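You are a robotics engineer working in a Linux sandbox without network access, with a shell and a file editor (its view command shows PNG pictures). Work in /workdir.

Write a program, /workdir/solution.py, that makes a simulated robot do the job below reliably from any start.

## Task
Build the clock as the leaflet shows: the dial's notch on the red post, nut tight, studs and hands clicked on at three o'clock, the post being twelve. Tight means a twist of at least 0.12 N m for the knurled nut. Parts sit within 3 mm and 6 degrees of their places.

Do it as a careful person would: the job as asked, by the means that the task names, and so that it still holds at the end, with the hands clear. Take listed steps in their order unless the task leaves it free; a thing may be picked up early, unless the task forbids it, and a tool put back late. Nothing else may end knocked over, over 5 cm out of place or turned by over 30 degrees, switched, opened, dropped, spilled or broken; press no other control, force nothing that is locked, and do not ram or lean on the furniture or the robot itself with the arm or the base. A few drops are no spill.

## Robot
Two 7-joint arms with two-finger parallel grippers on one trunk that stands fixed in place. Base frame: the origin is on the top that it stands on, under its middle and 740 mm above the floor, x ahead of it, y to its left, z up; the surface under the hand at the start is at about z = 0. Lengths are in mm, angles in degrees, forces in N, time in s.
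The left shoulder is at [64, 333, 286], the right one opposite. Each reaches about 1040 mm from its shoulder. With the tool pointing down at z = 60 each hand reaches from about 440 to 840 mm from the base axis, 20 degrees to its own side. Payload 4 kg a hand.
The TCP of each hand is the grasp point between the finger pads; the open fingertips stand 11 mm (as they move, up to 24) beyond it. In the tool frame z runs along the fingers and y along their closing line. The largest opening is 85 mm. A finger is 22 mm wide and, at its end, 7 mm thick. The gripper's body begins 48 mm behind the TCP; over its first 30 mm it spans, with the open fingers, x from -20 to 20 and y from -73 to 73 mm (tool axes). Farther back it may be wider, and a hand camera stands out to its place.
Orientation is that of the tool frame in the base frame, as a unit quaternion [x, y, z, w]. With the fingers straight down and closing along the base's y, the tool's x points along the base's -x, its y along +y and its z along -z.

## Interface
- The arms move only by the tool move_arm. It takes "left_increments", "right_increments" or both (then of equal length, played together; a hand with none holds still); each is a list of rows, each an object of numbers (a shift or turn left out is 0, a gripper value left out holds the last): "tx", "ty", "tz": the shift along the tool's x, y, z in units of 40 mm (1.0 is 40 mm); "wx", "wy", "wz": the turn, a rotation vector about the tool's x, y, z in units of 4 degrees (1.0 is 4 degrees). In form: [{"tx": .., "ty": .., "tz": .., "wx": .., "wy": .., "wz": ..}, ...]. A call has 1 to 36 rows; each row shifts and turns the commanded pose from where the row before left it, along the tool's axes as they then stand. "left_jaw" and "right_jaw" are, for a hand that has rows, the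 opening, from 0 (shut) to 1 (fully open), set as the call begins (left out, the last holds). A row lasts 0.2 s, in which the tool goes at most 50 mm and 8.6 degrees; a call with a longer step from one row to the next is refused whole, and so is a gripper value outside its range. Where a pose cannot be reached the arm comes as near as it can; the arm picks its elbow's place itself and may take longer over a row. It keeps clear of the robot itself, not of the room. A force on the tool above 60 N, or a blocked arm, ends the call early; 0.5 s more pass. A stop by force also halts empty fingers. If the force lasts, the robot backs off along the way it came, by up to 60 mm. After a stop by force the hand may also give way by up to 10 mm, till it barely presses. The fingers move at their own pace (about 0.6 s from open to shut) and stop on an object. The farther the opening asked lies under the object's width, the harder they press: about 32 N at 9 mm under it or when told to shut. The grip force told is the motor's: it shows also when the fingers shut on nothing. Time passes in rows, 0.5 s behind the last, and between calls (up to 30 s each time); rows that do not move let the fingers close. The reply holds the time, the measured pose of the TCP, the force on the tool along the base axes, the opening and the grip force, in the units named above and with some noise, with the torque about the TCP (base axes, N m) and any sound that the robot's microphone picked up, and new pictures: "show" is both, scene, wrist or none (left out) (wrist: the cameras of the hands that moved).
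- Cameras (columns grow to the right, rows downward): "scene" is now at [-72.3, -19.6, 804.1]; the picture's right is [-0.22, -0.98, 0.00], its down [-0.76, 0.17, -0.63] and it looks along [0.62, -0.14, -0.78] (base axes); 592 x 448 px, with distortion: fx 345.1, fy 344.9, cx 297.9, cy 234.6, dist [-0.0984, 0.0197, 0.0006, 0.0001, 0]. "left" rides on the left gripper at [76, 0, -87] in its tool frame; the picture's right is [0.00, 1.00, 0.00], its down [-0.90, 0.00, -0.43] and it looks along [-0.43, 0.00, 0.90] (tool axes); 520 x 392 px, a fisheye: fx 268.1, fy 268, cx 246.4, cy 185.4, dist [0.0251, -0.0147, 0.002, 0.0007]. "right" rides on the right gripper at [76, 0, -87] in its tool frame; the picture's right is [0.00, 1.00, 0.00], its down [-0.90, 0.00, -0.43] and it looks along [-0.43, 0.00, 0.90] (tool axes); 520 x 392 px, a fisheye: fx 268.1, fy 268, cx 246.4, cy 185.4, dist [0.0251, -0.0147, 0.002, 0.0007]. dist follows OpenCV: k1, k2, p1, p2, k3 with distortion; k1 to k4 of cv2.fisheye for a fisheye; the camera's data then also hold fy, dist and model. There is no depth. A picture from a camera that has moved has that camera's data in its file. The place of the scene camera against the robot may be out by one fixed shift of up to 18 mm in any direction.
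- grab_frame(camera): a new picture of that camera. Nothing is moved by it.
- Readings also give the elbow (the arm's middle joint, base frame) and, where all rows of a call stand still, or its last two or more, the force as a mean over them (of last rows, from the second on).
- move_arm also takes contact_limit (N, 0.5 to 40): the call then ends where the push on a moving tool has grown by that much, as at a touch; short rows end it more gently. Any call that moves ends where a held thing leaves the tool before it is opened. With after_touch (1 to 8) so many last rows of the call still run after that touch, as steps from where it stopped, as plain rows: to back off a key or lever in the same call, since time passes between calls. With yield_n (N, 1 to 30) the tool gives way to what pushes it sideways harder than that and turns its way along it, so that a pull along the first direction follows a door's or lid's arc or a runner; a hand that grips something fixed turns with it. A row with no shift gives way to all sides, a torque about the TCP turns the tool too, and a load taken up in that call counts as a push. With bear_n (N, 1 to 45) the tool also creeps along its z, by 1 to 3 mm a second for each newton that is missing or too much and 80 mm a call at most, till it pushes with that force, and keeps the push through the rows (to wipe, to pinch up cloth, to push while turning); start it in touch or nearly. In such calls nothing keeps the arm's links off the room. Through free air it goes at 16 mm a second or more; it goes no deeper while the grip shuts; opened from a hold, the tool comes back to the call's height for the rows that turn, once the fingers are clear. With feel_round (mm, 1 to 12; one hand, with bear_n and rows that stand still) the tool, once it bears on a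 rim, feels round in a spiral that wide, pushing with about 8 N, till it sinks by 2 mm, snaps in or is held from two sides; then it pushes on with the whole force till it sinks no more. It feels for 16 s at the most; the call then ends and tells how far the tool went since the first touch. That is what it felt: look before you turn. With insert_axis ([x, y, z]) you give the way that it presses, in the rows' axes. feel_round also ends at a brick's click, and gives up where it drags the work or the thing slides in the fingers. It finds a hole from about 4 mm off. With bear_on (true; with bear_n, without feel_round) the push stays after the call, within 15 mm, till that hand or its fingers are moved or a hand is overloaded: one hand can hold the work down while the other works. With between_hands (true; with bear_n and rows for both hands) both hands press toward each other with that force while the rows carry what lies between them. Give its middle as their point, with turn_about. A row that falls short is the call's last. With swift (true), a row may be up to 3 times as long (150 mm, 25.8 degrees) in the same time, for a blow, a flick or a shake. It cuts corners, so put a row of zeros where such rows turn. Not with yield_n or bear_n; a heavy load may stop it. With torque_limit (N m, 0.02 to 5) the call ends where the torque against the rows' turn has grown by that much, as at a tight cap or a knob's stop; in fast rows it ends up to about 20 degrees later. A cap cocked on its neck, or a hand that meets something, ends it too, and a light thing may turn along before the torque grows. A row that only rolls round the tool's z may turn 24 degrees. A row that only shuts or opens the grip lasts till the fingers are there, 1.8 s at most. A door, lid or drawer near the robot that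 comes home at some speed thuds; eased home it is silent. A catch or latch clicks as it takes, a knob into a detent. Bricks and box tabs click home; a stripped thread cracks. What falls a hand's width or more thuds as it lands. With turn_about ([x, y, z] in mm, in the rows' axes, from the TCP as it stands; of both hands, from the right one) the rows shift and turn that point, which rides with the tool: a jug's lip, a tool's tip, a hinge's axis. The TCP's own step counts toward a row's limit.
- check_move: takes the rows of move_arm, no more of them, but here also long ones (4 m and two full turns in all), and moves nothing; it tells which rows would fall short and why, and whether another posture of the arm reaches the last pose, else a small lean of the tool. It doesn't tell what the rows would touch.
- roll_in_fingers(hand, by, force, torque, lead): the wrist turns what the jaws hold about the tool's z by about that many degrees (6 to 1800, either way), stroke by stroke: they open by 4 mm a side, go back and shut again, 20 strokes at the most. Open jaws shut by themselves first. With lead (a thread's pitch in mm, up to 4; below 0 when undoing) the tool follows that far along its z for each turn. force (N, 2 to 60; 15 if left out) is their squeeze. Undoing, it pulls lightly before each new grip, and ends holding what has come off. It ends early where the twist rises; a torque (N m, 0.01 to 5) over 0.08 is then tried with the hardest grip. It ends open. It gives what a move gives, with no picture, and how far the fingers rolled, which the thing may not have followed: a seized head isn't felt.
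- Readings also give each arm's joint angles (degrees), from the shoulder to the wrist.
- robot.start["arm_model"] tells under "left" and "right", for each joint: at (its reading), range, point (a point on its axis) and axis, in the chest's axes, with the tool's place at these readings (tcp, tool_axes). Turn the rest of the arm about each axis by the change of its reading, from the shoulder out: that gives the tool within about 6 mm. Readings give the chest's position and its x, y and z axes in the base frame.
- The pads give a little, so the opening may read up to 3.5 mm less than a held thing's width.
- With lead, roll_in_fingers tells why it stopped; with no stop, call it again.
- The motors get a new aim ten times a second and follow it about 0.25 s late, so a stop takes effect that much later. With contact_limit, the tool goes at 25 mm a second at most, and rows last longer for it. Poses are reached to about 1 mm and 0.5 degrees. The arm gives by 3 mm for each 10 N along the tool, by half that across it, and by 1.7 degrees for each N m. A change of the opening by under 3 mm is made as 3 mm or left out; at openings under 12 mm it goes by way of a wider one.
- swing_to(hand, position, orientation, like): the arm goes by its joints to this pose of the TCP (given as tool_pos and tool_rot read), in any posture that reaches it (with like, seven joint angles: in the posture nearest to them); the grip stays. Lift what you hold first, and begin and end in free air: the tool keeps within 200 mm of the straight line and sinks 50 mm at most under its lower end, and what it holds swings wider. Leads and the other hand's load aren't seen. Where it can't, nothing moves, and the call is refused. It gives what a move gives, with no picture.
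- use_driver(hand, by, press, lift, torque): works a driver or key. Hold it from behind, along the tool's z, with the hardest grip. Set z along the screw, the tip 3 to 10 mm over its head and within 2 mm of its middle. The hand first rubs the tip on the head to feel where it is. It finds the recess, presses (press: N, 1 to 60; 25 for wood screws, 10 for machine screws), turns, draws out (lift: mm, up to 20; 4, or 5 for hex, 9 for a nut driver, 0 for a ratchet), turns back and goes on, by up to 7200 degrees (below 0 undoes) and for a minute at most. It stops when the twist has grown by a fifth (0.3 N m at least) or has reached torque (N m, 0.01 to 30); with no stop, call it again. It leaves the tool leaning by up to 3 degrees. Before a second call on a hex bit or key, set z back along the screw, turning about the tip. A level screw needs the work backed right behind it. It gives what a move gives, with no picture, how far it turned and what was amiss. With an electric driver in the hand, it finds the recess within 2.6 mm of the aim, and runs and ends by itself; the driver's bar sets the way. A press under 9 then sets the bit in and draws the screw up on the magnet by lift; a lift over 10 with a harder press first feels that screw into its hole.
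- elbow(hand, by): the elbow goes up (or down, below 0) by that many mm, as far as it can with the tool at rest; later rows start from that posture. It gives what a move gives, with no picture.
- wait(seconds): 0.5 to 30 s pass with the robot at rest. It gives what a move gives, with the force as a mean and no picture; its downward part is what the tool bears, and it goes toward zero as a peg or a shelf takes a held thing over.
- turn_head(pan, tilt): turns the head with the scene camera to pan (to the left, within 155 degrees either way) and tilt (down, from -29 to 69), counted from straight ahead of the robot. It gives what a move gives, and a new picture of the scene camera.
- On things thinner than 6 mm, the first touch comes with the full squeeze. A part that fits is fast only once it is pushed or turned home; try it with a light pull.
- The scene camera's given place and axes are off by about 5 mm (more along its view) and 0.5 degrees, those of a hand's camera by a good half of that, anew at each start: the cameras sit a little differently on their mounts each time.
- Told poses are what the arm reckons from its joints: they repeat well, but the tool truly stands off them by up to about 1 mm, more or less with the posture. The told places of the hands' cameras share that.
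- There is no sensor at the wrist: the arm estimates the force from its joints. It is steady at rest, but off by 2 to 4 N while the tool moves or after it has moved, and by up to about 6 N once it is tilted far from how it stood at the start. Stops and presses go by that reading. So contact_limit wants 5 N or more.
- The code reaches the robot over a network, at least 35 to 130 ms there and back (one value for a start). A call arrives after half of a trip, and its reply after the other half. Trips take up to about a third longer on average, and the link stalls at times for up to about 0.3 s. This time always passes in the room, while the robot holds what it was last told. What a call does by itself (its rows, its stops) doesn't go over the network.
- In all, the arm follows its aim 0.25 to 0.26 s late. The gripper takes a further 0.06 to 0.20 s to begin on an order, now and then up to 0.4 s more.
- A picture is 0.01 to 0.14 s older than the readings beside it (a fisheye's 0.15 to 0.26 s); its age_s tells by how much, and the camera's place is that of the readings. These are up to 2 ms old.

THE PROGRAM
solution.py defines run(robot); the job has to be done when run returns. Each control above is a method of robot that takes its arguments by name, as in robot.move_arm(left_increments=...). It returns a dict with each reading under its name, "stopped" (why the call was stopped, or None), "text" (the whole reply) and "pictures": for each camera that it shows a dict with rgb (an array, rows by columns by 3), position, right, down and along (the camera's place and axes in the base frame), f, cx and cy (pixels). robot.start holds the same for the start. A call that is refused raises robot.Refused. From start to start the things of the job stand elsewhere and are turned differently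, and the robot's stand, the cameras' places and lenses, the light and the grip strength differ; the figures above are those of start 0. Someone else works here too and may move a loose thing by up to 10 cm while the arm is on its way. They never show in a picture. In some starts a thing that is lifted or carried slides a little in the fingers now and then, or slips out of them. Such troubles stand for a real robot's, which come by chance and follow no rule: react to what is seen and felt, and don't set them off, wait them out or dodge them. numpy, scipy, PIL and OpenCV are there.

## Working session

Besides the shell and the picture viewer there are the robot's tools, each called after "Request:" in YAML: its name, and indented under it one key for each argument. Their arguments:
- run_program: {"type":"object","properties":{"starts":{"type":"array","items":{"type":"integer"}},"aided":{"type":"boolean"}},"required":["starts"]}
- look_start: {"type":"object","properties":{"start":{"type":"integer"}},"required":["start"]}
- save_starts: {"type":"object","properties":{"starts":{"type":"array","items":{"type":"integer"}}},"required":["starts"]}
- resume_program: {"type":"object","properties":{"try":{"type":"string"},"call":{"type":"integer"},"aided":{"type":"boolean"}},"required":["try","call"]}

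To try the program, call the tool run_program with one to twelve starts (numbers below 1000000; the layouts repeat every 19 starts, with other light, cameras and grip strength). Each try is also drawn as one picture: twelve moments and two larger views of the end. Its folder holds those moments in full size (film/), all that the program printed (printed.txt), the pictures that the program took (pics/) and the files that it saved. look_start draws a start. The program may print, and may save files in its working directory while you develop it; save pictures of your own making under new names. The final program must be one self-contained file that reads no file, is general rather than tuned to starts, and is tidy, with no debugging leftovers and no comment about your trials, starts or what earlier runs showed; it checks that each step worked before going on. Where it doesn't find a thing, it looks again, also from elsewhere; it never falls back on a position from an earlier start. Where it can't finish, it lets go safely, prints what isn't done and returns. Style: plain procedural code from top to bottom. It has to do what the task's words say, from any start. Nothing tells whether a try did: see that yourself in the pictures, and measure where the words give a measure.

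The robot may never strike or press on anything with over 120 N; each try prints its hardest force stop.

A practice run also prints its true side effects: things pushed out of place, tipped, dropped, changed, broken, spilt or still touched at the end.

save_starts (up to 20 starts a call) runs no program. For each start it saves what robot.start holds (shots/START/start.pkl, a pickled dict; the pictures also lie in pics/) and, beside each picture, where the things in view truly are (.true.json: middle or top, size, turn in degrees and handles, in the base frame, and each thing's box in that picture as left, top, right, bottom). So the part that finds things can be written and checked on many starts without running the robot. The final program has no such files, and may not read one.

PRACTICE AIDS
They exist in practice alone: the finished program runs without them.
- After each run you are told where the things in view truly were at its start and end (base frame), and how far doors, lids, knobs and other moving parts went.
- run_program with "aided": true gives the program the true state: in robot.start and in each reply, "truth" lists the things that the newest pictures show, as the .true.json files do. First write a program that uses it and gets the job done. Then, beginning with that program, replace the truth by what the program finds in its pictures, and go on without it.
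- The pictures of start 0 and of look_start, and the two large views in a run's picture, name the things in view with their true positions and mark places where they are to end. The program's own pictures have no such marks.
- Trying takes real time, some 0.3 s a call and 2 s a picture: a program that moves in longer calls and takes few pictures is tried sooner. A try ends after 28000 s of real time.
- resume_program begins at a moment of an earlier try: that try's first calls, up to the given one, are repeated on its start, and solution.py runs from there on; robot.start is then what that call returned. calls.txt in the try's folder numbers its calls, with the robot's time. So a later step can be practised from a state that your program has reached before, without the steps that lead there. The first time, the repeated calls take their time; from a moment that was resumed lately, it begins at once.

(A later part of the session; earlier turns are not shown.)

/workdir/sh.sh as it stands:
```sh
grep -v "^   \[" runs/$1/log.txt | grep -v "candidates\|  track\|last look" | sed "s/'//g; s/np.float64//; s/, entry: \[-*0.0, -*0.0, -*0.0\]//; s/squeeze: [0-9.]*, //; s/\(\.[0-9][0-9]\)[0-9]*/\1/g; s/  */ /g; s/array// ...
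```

Request:
run_program:
  starts: [303,304,309,311,312,313,314,315,316,317,318,322]
  aided: true

```text
start 303: the program ran to its end; ended at 955 s after 542 calls; force stops 0; side effects: none; picture: runs/088_start303/film.png
truly, at the start (base frame, mm): clock jig middle [723.0, -323.0, 38.0], turned -51.0 degrees; clock movement middle [395.0, -189.0, 30.0], turned 134.0 degrees; rubber washer middle [557.0, -143.0, 17.0], turned 135.0 degrees; poured dial middle [808.0, -556.0, 39.0], turned 100.0 degrees; brass washer middle [522.0, -108.0, 17.0], turned 135.0 degrees; knurled nut middle [561.0, -230.0, 10.0], turned -77.0 degrees; hour stud middle [520.0, -165.0, 13.0], turned 176.0 degrees; hour stud middle [537.0, -107.0, 13.0], turned -51.0 degrees; hour stud middle [504.0, -142.0, 13.0], turned 63.0 degrees; hour stud middle [400.0, -92.0, 7.0], turned 133.0 degrees; hour hand middle [477.0, -280.0, 21.0], turned 135.0 degrees; minute hand middle [432.0, -312.0, 21.0], turned 45.0 degrees; leaflet middle [493.0, -642.0, 133.0], turned 127.0 degrees; clock work board middle [665.0, -382.0, 18.0], turned 135.0 degrees
truly, at the end (base frame, mm): clock jig middle [722.0, -324.0, 38.0], turned -51.0 degrees; clock movement middle [717.0, -328.0, 60.0], turned 129.0 degrees; rubber washer middle [718.0, -328.0, 54.0], turned 4.0 degrees; poured dial middle [717.0, -328.0, 58.0], turned -51.0 degrees; brass washer middle [717.0, -328.0, 62.0], turned 163.0 degrees; knurled nut middle [717.0, -328.0, 66.0], turned -113.0 degrees; hour stud middle [771.0, -285.0, 62.0], turned -179.0 degrees; hour stud middle [673.0, -275.0, 62.0], turned -147.0 degrees; hour stud middle [664.0, -372.0, 62.0], turned 56.0 degrees; hour stud middle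 [761.0, -382.0, 62.0], turned 27.0 degrees; hour hand middle [726.0, -339.0, 74.0], turned -51.0 degrees; minute hand middle [736.0, -313.0, 81.0], turned -51.0 degrees; clock work board middle [665.0, -382.0, 18.0], turned 135.0 degrees; leaflet middle [493.0, -642.0, 133.0], turned 127.0 degrees
all done

start 304: the program ran to its end; ended at 1197 s after 680 calls; force stops 0; side effects: none; picture: runs/088_start304/film.png
truly, at the start (base frame, mm): clock jig middle [583.0, -329.0, 38.0], turned 134.0 degrees; clock movement middle [527.0, -118.0, 30.0], turned -41.0 degrees; rubber washer middle [498.0, -69.0, 17.0], turned 134.0 degrees; poured dial middle [744.0, -485.0, 39.0], turned 99.0 degrees; brass washer middle [464.0, -33.0, 17.0], turned 134.0 degrees; knurled nut middle [523.0, -193.0, 10.0], turned 104.0 degrees; hour stud middle [431.0, -137.0, 13.0], turned -152.0 degrees; hour stud middle [543.0, -53.0, 13.0], turned 35.0 degrees; hour stud middle [491.0, -30.0, 13.0], turned 170.0 degrees; hour stud middle [474.0, 3.0, 13.0], turned 62.0 degrees; hour hand middle [417.0, -205.0, 21.0], turned 134.0 degrees; minute hand middle [371.0, -236.0, 21.0], turned 44.0 degrees; leaflet middle [471.0, -609.0, 133.0], turned 138.0 degrees; clock work board middle [603.0, -309.0, 18.0], turned 134.0 degrees
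truly, at the end (base frame, mm): clock jig middle [581.0, -329.0, 38.0], turned 134.0 degrees; clock movement middle [584.0, -325.0, 60.0], turned 134.0 degrees; rubber washer middle [584.0, -324.0, 54.0], turned 10.0 degrees; poured dial middle [584.0, -324.0, 58.0], turned 134.0 degrees; brass washer middle [584.0, -325.0, 62.0], turned 120.0 degrees; knurled nut middle [584.0, -325.0, 66.0], turned 50.0 degrees; hour stud middle [536.0, -275.0, 62.0], turned 174.0 degrees; hour stud middle [634.0, -276.0, 62.0], turned -146.0 degrees; hour stud middle [535.0, -373.0, 62.0], turned 162.0 degrees; hour stud middle [633.0, -374.0, 62.0], turned 143.0 degrees; hour hand middle [574.0, -315.0, 74.0], turned 135.0 degrees; minute hand middle [567.0, -341.0, 81.0], turned 133.0 degrees; clock work board middle [603.0, -309.0, 18.0], turned 134.0 degrees
all done

start 309: the program ran to its end; ended at 884 s after 489 calls; force stops 0; side effects: none; picture: runs/088_start309/film.png
truly, at the start (base frame, mm): clock jig middle [653.0, -436.0, 38.0], turned -129.0 degrees; clock movement middle [719.0, -251.0, 30.0], turned 122.0 degrees; rubber washer middle [592.0, -178.0, 17.0], turned 135.0 degrees; poured dial middle [843.0, -592.0, 39.0], turned 100.0 degrees; brass washer middle [557.0, -143.0, 17.0], turned 135.0 degrees; knurled nut middle [614.0, -288.0, 10.0], turned -87.0 degrees; hour stud middle [511.0, -259.0, 13.0], turned 140.0 degrees; hour stud middle [622.0, -150.0, 13.0], turned 108.0 degrees; hour stud middle [486.0, -225.0, 13.0], turned -39.0 degrees; hour stud middle [527.0, -118.0, 13.0], turned 17.0 degrees; hour hand middle [513.0, -315.0, 21.0], turned 135.0 degrees; minute hand middle [467.0, -347.0, 21.0], turned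 45.0 degrees; leaflet middle [514.0, -680.0, 133.0], turned 138.0 degrees
truly, at the end (base frame, mm): clock jig middle [654.0, -435.0, 38.0], turned -129.0 degrees; clock movement middle [649.0, -431.0, 60.0], turned 51.0 degrees; rubber washer middle [649.0, -431.0, 54.0], turned 31.0 degrees; poured dial middle [648.0, -431.0, 58.0], turned -130.0 degrees; brass washer middle [649.0, -431.0, 62.0], turned 30.0 degrees; knurled nut middle [649.0, -431.0, 66.0], turned -128.0 degrees; hour stud middle [604.0, -483.0, 62.0], turned 153.0 degrees; hour stud middle [702.0, -475.0, 62.0], turned -160.0 degrees; hour stud middle [596.0, -386.0, 62.0], turned -122.0 degrees; hour stud middle [693.0, -378.0, 62.0], turned -139.0 degrees; hour hand middle [639.0, -442.0, 74.0], turned -131.0 degrees; minute hand middle [668.0, -446.0, 81.0], turned -128.0 degrees; clock work board middle [701.0, -417.0, 18.0], turned 135.0 degrees; leaflet middle [514.0, -680.0, 133.0], turned 138.0 degrees
all done

start 311: the program ran to its end; ended at 740 s after 442 calls; force stops 0; side effects: none; picture: runs/088_start311/film.png
truly, at the start (base frame, mm): clock jig middle [707.0, -456.0, 38.0], turned 134.0 degrees; clock movement middle [423.0, -214.0, 30.0], turned 50.0 degrees; rubber washer middle [623.0, -195.0, 17.0], turned 134.0 degrees; poured dial middle [868.0, -613.0, 39.0], turned 99.0 degrees; brass washer middle [589.0, -160.0, 17.0], turned 134.0 degrees; knurled nut middle [713.0, -301.0, 10.0], turned -158.0 degrees; hour stud middle [593.0, -272.0, 19.0], turned -46.0 degrees; hour stud middle [614.0, -151.0, 13.0], turned 163.0 degrees; hour stud middle [535.0, -247.0, 13.0], turned -64.0 degrees; hour stud middle [539.0, -105.0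, 13.0], turned -38.0 degrees; hour hand middle [542.0, -331.0, 21.0], turned 134.0 degrees; minute hand middle [496.0, -363.0, 21.0], turned 44.0 degrees; leaflet middle [483.0, -652.0, 133.0], turned 140.0 degrees
truly, at the end (base frame, mm): clock jig middle [708.0, -456.0, 38.0], turned 134.0 degrees; clock movement middle [711.0, -451.0, 60.0], turned -136.0 degrees; rubber washer middle [711.0, -451.0, 54.0], turned 169.0 degrees; poured dial middle [712.0, -452.0, 58.0], turned 134.0 degrees; brass washer middle [712.0, -452.0, 62.0], turned 111.0 degrees; knurled nut middle [711.0, -451.0, 66.0], turned 135.0 degrees; hour stud middle [664.0, -402.0, 62.0], turned -126.0 degrees; hour stud middle [759.0, -502.0, 62.0], turned 73.0 degrees; hour stud middle [662.0, -500.0, 62.0], turned -62.0 degrees; hour stud middle [762.0, -404.0, 62.0], turned -50.0 degrees; hour hand middle [702.0, -441.0, 74.0], turned 132.0 degrees; minute hand middle [694.0, -468.0, 81.0], turned 135.0 degrees; clock work board middle [728.0, -436.0, 18.0], turned 134.0 degrees; leaflet middle [483.0, -652.0, 133.0], turned 140.0 degrees
all done

start 312: the program ran to its end; ended at 884 s after 504 calls; force stops 0; side effects: none; picture: runs/088_start312/film.png
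truly, at the start (base frame, mm): clock jig middle [680.0, -437.0, 38.0], turned 135.0 degrees; clock movement middle [393.0, -257.0, 30.0], turned 7.0 degrees; rubber washer middle [592.0, -178.0, 17.0], turned 135.0 degrees; poured dial middle [843.0, -592.0, 39.0], turned 100.0 degrees; brass washer middle [557.0, -143.0, 17.0], turned 135.0 degrees; knurled nut middle [614.0, -317.0, 10.0], turned -79.0 degrees; hour stud middle [652.0, -203.0, 13.0], turned -4.0 degrees; hour stud middle [530.0, -164.0, 13.0], turned 90.0 degrees; hour stud middle [549.0, -208.0, 13.0], turned 85.0 degrees; hour stud middle [494.0, -115.0, 13.0], turned 152.0 degrees; hour hand middle [513.0, -315.0, 21.0], turned 135.0 degrees; minute hand middle [467.0, -347.0, 21.0], turned 45.0 degrees; leaflet middle [509.0, -630.0, 133.0], turned 136.0 degrees
truly, at the end (base frame, mm): clock jig middle [681.0, -437.0, 38.0], turned 135.0 degrees; clock movement middle [685.0, -432.0, 60.0], turned -135.0 degrees; rubber washer middle [685.0, -432.0, 54.0], turned 12.0 degrees; poured dial middle [685.0, -432.0, 58.0], turned 135.0 degrees; brass washer middle [684.0, -433.0, 62.0], turned 4.0 degrees; knurled nut middle [685.0, -432.0, 66.0], turned -175.0 degrees; hour stud middle [636.0, -481.0, 62.0], turned -7.0 degrees; hour stud middle [734.0, -384.0, 62.0], turned -91.0 degrees; hour stud middle [734.0, -481.0, 62.0], turned 173.0 degrees; hour stud middle [636.0, -384.0, 62.0], turned 54.0 degrees; hour hand middle [674.0, -422.0, 74.0], turned 136.0 degrees; minute hand middle [668.0, -450.0, 81.0], turned 137.0 degrees; clock work board middle [700.0, -417.0, 18.0], turned 135.0 degrees; leaflet middle [509.0, -630.0, 133.0], turned 136.0 degrees
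all done

start 313: the program ran to its end; ended at 871 s after 483 calls; force stops 0; side effects: none; picture: runs/088_start313/film.png
truly, at the start (base frame, mm): clock jig middle [680.0, -437.0, 38.0], turned 135.0 degrees; clock movement middle [705.0, -234.0, 30.0], turned -15.0 degrees; rubber washer middle [592.0, -178.0, 17.0], turned 135.0 degrees; poured dial middle [843.0, -592.0, 39.0], turned 100.0 degrees; brass washer middle [557.0, -143.0, 17.0], turned 135.0 degrees; knurled nut middle [622.0, -337.0, 10.0], turned -9.0 degrees; hour stud middle [557.0, -280.0, 13.0], turned -157.0 degrees; hour stud middle [518.0, -266.0, 13.0], turned -77.0 degrees; hour stud middle [535.0, -186.0, 13.0], turned 73.0 degrees; hour stud middle [467.0, -95.0, 7.0], turned 85.0 degrees; hour hand middle [513.0, -315.0, 21.0], turned 135.0 degrees; minute hand middle [467.0, -347.0, 21.0], turned 45.0 degrees; leaflet middle [496.0, -629.0, 133.0], turned 133.0 degrees; clock work board middle [700.0, -417.0, 18.0], turned 135.0 degrees
truly, at the end (base frame, mm): clock jig middle [680.0, -437.0, 38.0], turned 135.0 degrees; clock movement middle [684.0, -433.0, 60.0], turned 135.0 degrees; rubber washer middle [684.0, -433.0, 54.0], turned 15.0 degrees; poured dial middle [684.0, -433.0, 58.0], turned 135.0 degrees; brass washer middle [684.0, -433.0, 62.0], turned 0.0 degrees; knurled nut middle [684.0, -433.0, 66.0], turned -115.0 degrees; hour stud middle [733.0, -385.0, 62.0], turned 2.0 degrees; hour stud middle [635.0, -482.0, 62.0], turned -78.0 degrees; hour stud middle [733.0, -482.0, 62.0], turned 163.0 degrees; hour stud middle [635.0, -384.0, 62.0], turned -25.0 degrees; hour hand middle [674.0, -422.0, 74.0], turned 135.0 degrees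; minute hand middle [667.0, -450.0, 81.0], turned 135.0 degrees; clock work board middle [700.0, -417.0, 18.0], turned 135.0 degrees; leaflet middle [496.0, -629.0, 133.0], turned 133.0 degrees
all done

start 314: the program ran to its end; ended at 810 s after 458 calls; force stops 0; side effects: none; picture: runs/088_start314/film.png
truly, at the start (base frame, mm): clock jig middle [604.0, -355.0, 38.0], turned 135.0 degrees; clock movement middle [336.0, -87.0, 30.0], turned 33.0 degrees; rubber washer middle [515.0, -96.0, 17.0], turned 135.0 degrees; poured dial middle [768.0, -509.0, 39.0], turned 100.0 degrees; brass washer middle [480.0, -61.0, 17.0], turned 135.0 degrees; knurled nut middle [520.0, -280.0, 10.0], turned 27.0 degrees; hour stud middle [505.0, -135.0, 13.0], turned -108.0 degrees; hour stud middle [421.0, -164.0, 13.0], turned -153.0 degrees; hour stud middle [497.0, -60.0, 13.0], turned -43.0 degrees; hour stud middle [453.0, -75.0, 13.0], turned 38.0 degrees; hour hand middle [436.0, -233.0, 21.0], turned 135.0 degrees; minute hand middle [391.0, -266.0, 21.0], turned 45.0 degrees; leaflet middle [374.0, -532.0, 133.0], turned 131.0 degrees; clock work board middle [624.0, -334.0, 18.0], turned 135.0 degrees
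truly, at the end (base frame, mm): clock jig middle [604.0, -355.0, 38.0], turned 135.0 degrees; clock movement middle [608.0, -351.0, 60.0], turned -135.0 degrees; rubber washer middle [607.0, -351.0, 54.0], turned 14.0 degrees; poured dial middle [608.0, -351.0, 58.0], turned 135.0 degrees; brass washer middle [608.0, -351.0, 62.0], turned 70.0 degrees; knurled nut middle [608.0, -351.0, 66.0], turned -129.0 degrees; hour stud middle [559.0, -400.0, 62.0], turned -107.0 degrees; hour stud middle [657.0, -302.0, 62.0], turned 29.0 degrees; hour stud middle [657.0, -400.0, 62.0], turned 47.0 degrees; hour stud middle [559.0, -302.0, 62.0], turned -61.0 degrees; hour hand middle [598.0, -340.0, 74.0], turned 134.0 degrees; minute hand middle [592.0, -369.0, 81.0], turned 138.0 degrees; clock work board middle [624.0, -334.0, 18.0], turned 135.0 degrees; leaflet middle [374.0, -532.0, 133.0], turned 131.0 degrees
all done

start 315: the program ran to its end; ended at 1006 s after 578 calls; force stops 0; side effects: none; picture: runs/088_start315/film.png
truly, at the start (base frame, mm): clock jig middle [666.0, -414.0, 38.0], turned 135.0 degrees; clock movement middle [790.0, -312.0, 30.0], turned 176.0 degrees; rubber washer middle [581.0, -155.0, 17.0], turned 135.0 degrees; poured dial middle [828.0, -570.0, 39.0], turned 100.0 degrees; brass washer middle [546.0, -119.0, 17.0], turned 135.0 degrees; knurled nut middle [562.0, -262.0, 10.0], turned -60.0 degrees; hour stud middle [533.0, -269.0, 13.0], turned -50.0 degrees; hour stud middle [503.0, -237.0, 13.0], turned -11.0 degrees; hour stud middle [520.0, -125.0, 13.0], turned 20.0 degrees; hour stud middle [456.0, -209.0, 13.0], turned -128.0 degrees; hour hand middle [500.0, -291.0, 21.0], turned 135.0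 degrees; minute hand middle [454.0, -323.0, 21.0], turned 45.0 degrees; leaflet middle [502.0, -636.0, 133.0], turned 130.0 degrees; clock work board middle [687.0, -394.0, 18.0], turned 135.0 degrees
truly, at the end (base frame, mm): clock jig middle [666.0, -414.0, 38.0], turned 134.0 degrees; clock movement middle [670.0, -410.0, 60.0], turned -45.0 degrees; rubber washer middle [670.0, -410.0, 54.0], turned 17.0 degrees; poured dial middle [670.0, -410.0, 58.0], turned 134.0 degrees; brass washer middle [670.0, -411.0, 62.0], turned 111.0 degrees; knurled nut middle [670.0, -410.0, 66.0], turned -173.0 degrees; hour stud middle [622.0, -361.0, 62.0], turned 107.0 degrees; hour stud middle [621.0, -459.0, 62.0], turned -122.0 degrees; hour stud middle [720.0, -363.0, 62.0], turned -170.0 degrees; hour stud middle [718.0, -460.0, 62.0], turned -36.0 degrees; hour hand middle [660.0, -400.0, 74.0], turned 134.0 degrees; minute hand middle [653.0, -427.0, 81.0], turned 134.0 degrees; clock work board middle [687.0, -394.0, 18.0], turned 135.0 degrees; leaflet middle [502.0, -636.0, 133.0], turned 130.0 degrees
all done

start 316: the program ran to its end; ended at 1030 s after 564 calls; force stops 0; side effects: none; picture: runs/088_start316/film.png
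truly, at the start (base frame, mm): clock jig middle [613.0, -420.0, 38.0], turned 130.0 degrees; clock movement middle [661.0, -199.0, 30.0], turned -163.0 degrees; rubber washer middle [557.0, -143.0, 17.0], turned 135.0 degrees; poured dial middle [808.0, -557.0, 39.0], turned 100.0 degrees; brass washer middle [521.0, -108.0, 17.0], turned 135.0 degrees; knurled nut middle [555.0, -310.0, 10.0], turned 174.0 degrees; hour stud middle [595.0, -146.0, 13.0], turned -44.0 degrees; hour stud middle [440.0, -184.0, 13.0], turned -147.0 degrees; hour stud middle [518.0, -125.0, 12.0], turned 158.0 degrees; hour stud middle [397.0, -132.0, 13.0], turned 93.0 degrees; hour hand middle [477.0, -280.0, 21.0], turned 135.0 degrees; minute hand middle [432.0, -312.0, 21.0], turned 45.0 degrees; leaflet middle [461.0, -617.0, 133.0], turned 141.0 degrees; clock work board middle [665.0, -382.0, 18.0], turned 135.0 degrees
truly, at the end (base frame, mm): clock jig middle [612.0, -419.0, 38.0], turned 129.0 degrees; clock movement middle [617.0, -415.0, 60.0], turned 39.0 degrees; rubber washer middle [616.0, -415.0, 54.0], turned 19.0 degrees; poured dial middle [617.0, -415.0, 58.0], turned 129.0 degrees; brass washer middle [616.0, -415.0, 62.0], turned 3.0 degrees; knurled nut middle [617.0, -415.0, 66.0], turned -170.0 degrees; hour stud middle [563.0, -458.0, 62.0], turned -83.0 degrees; hour stud middle [660.0, -468.0, 62.0], turned 99.0 degrees; hour stud middle [670.0, -371.0, 62.0], turned 121.0 degrees; hour stud middle [573.0, -361.0, 62.0], turned -125.0 degrees; hour hand middle [608.0, -403.0, 74.0], turned 128.0 degrees; minute hand middle [598.0, -429.0, 81.0], turned 129.0 degrees; clock work board middle [665.0, -382.0, 18.0], turned 135.0 degrees; leaflet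 middle [461.0, -617.0, 133.0], turned 141.0 degrees
all done

start 317: the program ran to its end; ended at 847 s after 468 calls; force stops 0; side effects: none; picture: runs/088_start317/film.png
truly, at the start (base frame, mm): clock jig middle [609.0, -366.0, 38.0], turned 135.0 degrees; clock movement middle [543.0, -199.0, 30.0], turned 139.0 degrees; rubber washer middle [522.0, -108.0, 17.0], turned 135.0 degrees; poured dial middle [773.0, -521.0, 39.0], turned 100.0 degrees; brass washer middle [486.0, -72.0, 17.0], turned 135.0 degrees; knurled nut middle [492.0, -269.0, 10.0], turned -97.0 degrees; hour stud middle [445.0, -201.0, 13.0], turned -114.0 degrees; hour stud middle [467.0, -159.0, 19.0], turned -45.0 degrees; hour stud middle [429.0, -173.0, 13.0], turned 94.0 degrees; hour stud middle [338.0, -82.0, 7.0], turned 145.0 degrees; hour hand middle [442.0, -244.0, 21.0], turned 135.0 degrees; minute hand middle [396.0, -277.0, 21.0], turned 45.0 degrees; leaflet middle [378.0, -527.0, 133.0], turned 128.0 degrees; clock work board middle [629.0, -346.0, 18.0], turned 135.0 degrees
truly, at the end (base frame, mm): clock jig middle [610.0, -366.0, 38.0], turned 135.0 degrees; clock movement middle [614.0, -363.0, 60.0], turned -45.0 degrees; rubber washer middle [614.0, -362.0, 54.0], turned 3.0 degrees; poured dial middle [614.0, -362.0, 58.0], turned 135.0 degrees; brass washer middle [614.0, -363.0, 62.0], turned -3.0 degrees; knurled nut middle [614.0, -363.0, 66.0], turned -126.0 degrees; hour stud middle [663.0, -314.0, 62.0], turned 65.0 degrees; hour stud middle [566.0, -411.0, 62.0], turned -45.0 degrees; hour stud middle [663.0, -411.0, 62.0], turned -169.0 degrees; hour stud middle [565.0, -314.0, 62.0], turned 46.0 degrees; hour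 hand middle [604.0, -353.0, 74.0], turned 137.0 degrees; minute hand middle [598.0, -380.0, 81.0], turned 137.0 degrees; clock work board middle [630.0, -346.0, 18.0], turned 135.0 degrees; leaflet middle [378.0, -527.0, 133.0], turned 128.0 degrees
all done

start 318: the program ran to its end; ended at 880 s after 518 calls; force stops 0; side effects: none; picture: runs/088_start318/film.png
truly, at the start (base frame, mm): clock jig middle [726.0, -394.0, 38.0], turned -46.0 degrees; clock movement middle [377.0, -269.0, 30.0], turned 80.0 degrees; rubber washer middle [592.0, -178.0, 17.0], turned 135.0 degrees; poured dial middle [843.0, -592.0, 39.0], turned 100.0 degrees; brass washer middle [557.0, -143.0, 17.0], turned 135.0 degrees; knurled nut middle [575.0, -319.0, 10.0], turned -28.0 degrees; hour stud middle [607.0, -242.0, 13.0], turned -14.0 degrees; hour stud middle [481.0, -213.0, 13.0], turned 24.0 degrees; hour stud middle [521.0, -167.0, 13.0], turned -43.0 degrees; hour stud middle [436.0, -174.0, 13.0], turned -73.0 degrees; hour hand middle [513.0, -315.0, 21.0], turned 135.0 degrees; minute hand middle [467.0, -347.0, 21.0], turned 45.0 degrees; leaflet middle [441.0, -559.0, 133.0], turned 133.0 degrees
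truly, at the end (base frame, mm): clock jig middle [727.0, -394.0, 38.0], turned -46.0 degrees; clock movement middle [722.0, -398.0, 60.0], turned 44.0 degrees; rubber washer middle [722.0, -398.0, 54.0], turned 14.0 degrees; poured dial middle [723.0, -398.0, 58.0], turned -46.0 degrees; brass washer middle [722.0, -398.0, 62.0], turned 121.0 degrees; knurled nut middle [722.0, -398.0, 66.0], turned -85.0 degrees; hour stud middle [771.0, -448.0, 62.0], turned -99.0 degrees; hour stud middle [772.0, -350.0, 62.0], turned 25.0 degrees; hour stud middle [674.0, -349.0, 62.0], turned -61.0 degrees; hour stud middle [673.0, -446.0, 62.0], turned -83.0 degrees; hour hand middle [733.0, -409.0, 74.0], turned -45.0 degrees; minute hand middle [740.0, -382.0, 81.0], turned -47.0 degrees; clock work board middle [700.0, -417.0, 18.0], turned 135.0 degrees; leaflet middle [441.0, -559.0, 133.0], turned 133.0 degrees
all done

start 322: the program ran to its end; ended at 797 s after 459 calls; force stops 0; side effects: none; picture: runs/088_start322/film.png
truly, at the start (base frame, mm): clock jig middle [722.0, -324.0, 38.0], turned -51.0 degrees; clock movement middle [395.0, -190.0, 30.0], turned 134.0 degrees; rubber washer middle [557.0, -143.0, 17.0], turned 135.0 degrees; poured dial middle [808.0, -557.0, 39.0], turned 100.0 degrees; brass washer middle [521.0, -108.0, 17.0], turned 135.0 degrees; knurled nut middle [561.0, -230.0, 10.0], turned -77.0 degrees; hour stud middle [520.0, -165.0, 13.0], turned 175.0 degrees; hour stud middle [537.0, -107.0, 13.0], turned -51.0 degrees; hour stud middle [504.0, -142.0, 13.0], turned 63.0 degrees; hour stud middle [400.0, -92.0, 7.0], turned 133.0 degrees; hour hand middle [477.0, -280.0, 21.0], turned 135.0 degrees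; minute hand middle [432.0, -312.0, 21.0], turned 45.0 degrees; leaflet middle [493.0, -642.0, 133.0], turned 127.0 degrees; clock work board middle [665.0, -382.0, 18.0], turned 135.0 degrees
truly, at the end (base frame, mm): clock jig middle [723.0, -324.0, 38.0], turned -51.0 degrees; clock movement middle [718.0, -327.0, 60.0], turned 129.0 degrees; rubber washer middle [718.0, -327.0, 54.0], turned 9.0 degrees; poured dial middle [718.0, -328.0, 58.0], turned -51.0 degrees; brass washer middle [718.0, -327.0, 62.0], turned -5.0 degrees; knurled nut middle [718.0, -327.0, 66.0], turned -119.0 degrees; hour stud middle [771.0, -284.0, 62.0], turned 168.0 degrees; hour stud middle [674.0, -274.0, 62.0], turned -148.0 degrees; hour stud middle [664.0, -371.0, 62.0], turned 48.0 degrees; hour stud middle [761.0, -381.0, 62.0], turned 17.0 degrees; hour hand middle [727.0, -338.0, 74.0], turned -52.0 degrees; minute hand middle [736.0, -311.0, 81.0], turned -49.0 degrees; clock work board middle [665.0, -382.0, 18.0], turned 135.0 degrees; leaflet middle [493.0, -642.0, 133.0], turned 127.0 degrees
all done
```

```bash
cd /workdir; cp -r src src_bak088; for s in 303 304 309 311 312 313 314 315 316 317 318 322; do echo $s $(grep "^DROP" runs/088_start$s/log.txt | cut -d'(' -f1) "| dial:" $(grep "dial lowered" runs/088_start$s/log.txt | awk '{print $NF}') "| drags" $(grep -c "^  drag" runs/088_start$s/log.txt) "| left:" $(grep -c "left the tool" runs/088_start$s/log.txt) "| marks" $(grep "== mark" runs/088_start$s/log.txt | awk '{print $NF}'); done; sh sh.sh 088_start304 | sed -n '/mark dial/,/mark brass/p' | grep -v "pressed to" | cut -c1-110 | head -50; python final.py; cp solution.py sol_089.py
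```

```text
303 DROP brass washer mid | dial: 64.81] | drags 4 | left: 4 | marks 16 44 87 126 297 345 466 504 540
304 DROP brass washer mid | dial: 65.31] | drags 4 | left: 2 | marks 16 44 86 117 233 281 506 543 678
309 DROP hour hand mid | dial: 65.11] | drags 0 | left: 0 | marks 16 44 87 126 173 221 391 452 487
311 DROP brass washer dial | dial: 65.11] | drags 0 | left: 1 | marks 16 44 87 118 177 224 366 403 440
312 DROP nut dial | dial: 65.11] | drags 0 | left: 0 | marks 16 56 99 130 179 248 418 456 502
313 DROP nut high | dial: 72.11] | drags 0 | left: 0 | marks 16 44 87 126 173 238 408 445 481
314 DROP brass washer mid | dial: 65.31] | drags 1 | left: 3 | marks 16 44 87 118 211 259 375 421 456
315 DROP brass washer mid | dial: 65.11] | drags 0 | left: 2 | marks 16 43 86 117 181 229 471 518 576
316 DROP hour hand low | dial: 64.61] | drags 2 | left: 0 | marks 16 44 87 118 165 213 451 527 562
317 DROP nut mid | dial: 65.21] | drags 0 | left: 0 | marks 16 57 100 131 178 241 393 430 466
318 DROP brass washer dial | dial: 64.61] | drags 1 | left: 0 | marks 16 44 87 126 213 260 442 480 516
322 DROP hour hand dial | dial: 64.81] | drags 0 | left: 0 | marks 16 44 87 126 177 225 343 420 457
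== mark dial call 117
 found nut [ 521.77 -193.38 5.76 0. ] 0.66
 found brass washer [462.5 -33.31 14.48 0. ] 0.73
 grasp ({lean: 0, yaw: 314.2, offset: [-3.0, -0.0, 21.2], tips: -3, room: 3, opening: 26}, (-45.76))
DROP brass washer mid (([125., -33., 7.]), [539.0, -196.0, 7.0], 0)
 found brass washer [ 538.04 -196.3 4.13 0. ] 0.78
 grasp ({lean: -61, yaw: 134.2, offset: [-11.9, 0.0, 22.6], tips: 0, room: 3.0, opening: 26}, (-225.76))
 found brass washer [ 538.38 -196.5 5.76 0. ] 0.92
 grasp ({lean: -61, yaw: 464.2, offset: [-11.9, -0.0, 22.6], tips: 0, room: 3.0, opening: 26}, (-255.76))
 drag [ 6.47 24.15 0. ] 17.25 90.59 0 110
 found brass washer [ 543.2 -178.96 5.02 0. ] 0.96
 grasp ({lean: -61, yaw: 134.2, offset: [-11.9, 0.0, 22.6], tips: 0, room: 3.0, opening: 26}, (-225.76))
 found brass washer [ 543.04 -178.48 5.75 0. ] 0.98
 grasp ({lean: -61, yaw: 434.2, offset: [-11.9, 0.0, 22.6], tips: 0, room: 1.6, opening: 26}, (74.23))
 drag [38.97 22.5 0. ] 16.25 92.41 0 110
 found brass washer [ 570.75 -160.16 6.58 0. ] 1.0
 grasp ({lean: -61, yaw: 484.2, offset: [-11.9, 0.0, 22.6], tips: 0, room: 3.0, opening: 26}, (-235.76))
 in hand brass washer [-0.24 0. ] 1.0 true 0.07
 threaded to 62.56 [0.05 0.21 1.57]
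 washer step 1.29
== mark brass_washer call 233
unused top: set()
1956 lines; longest 130
```

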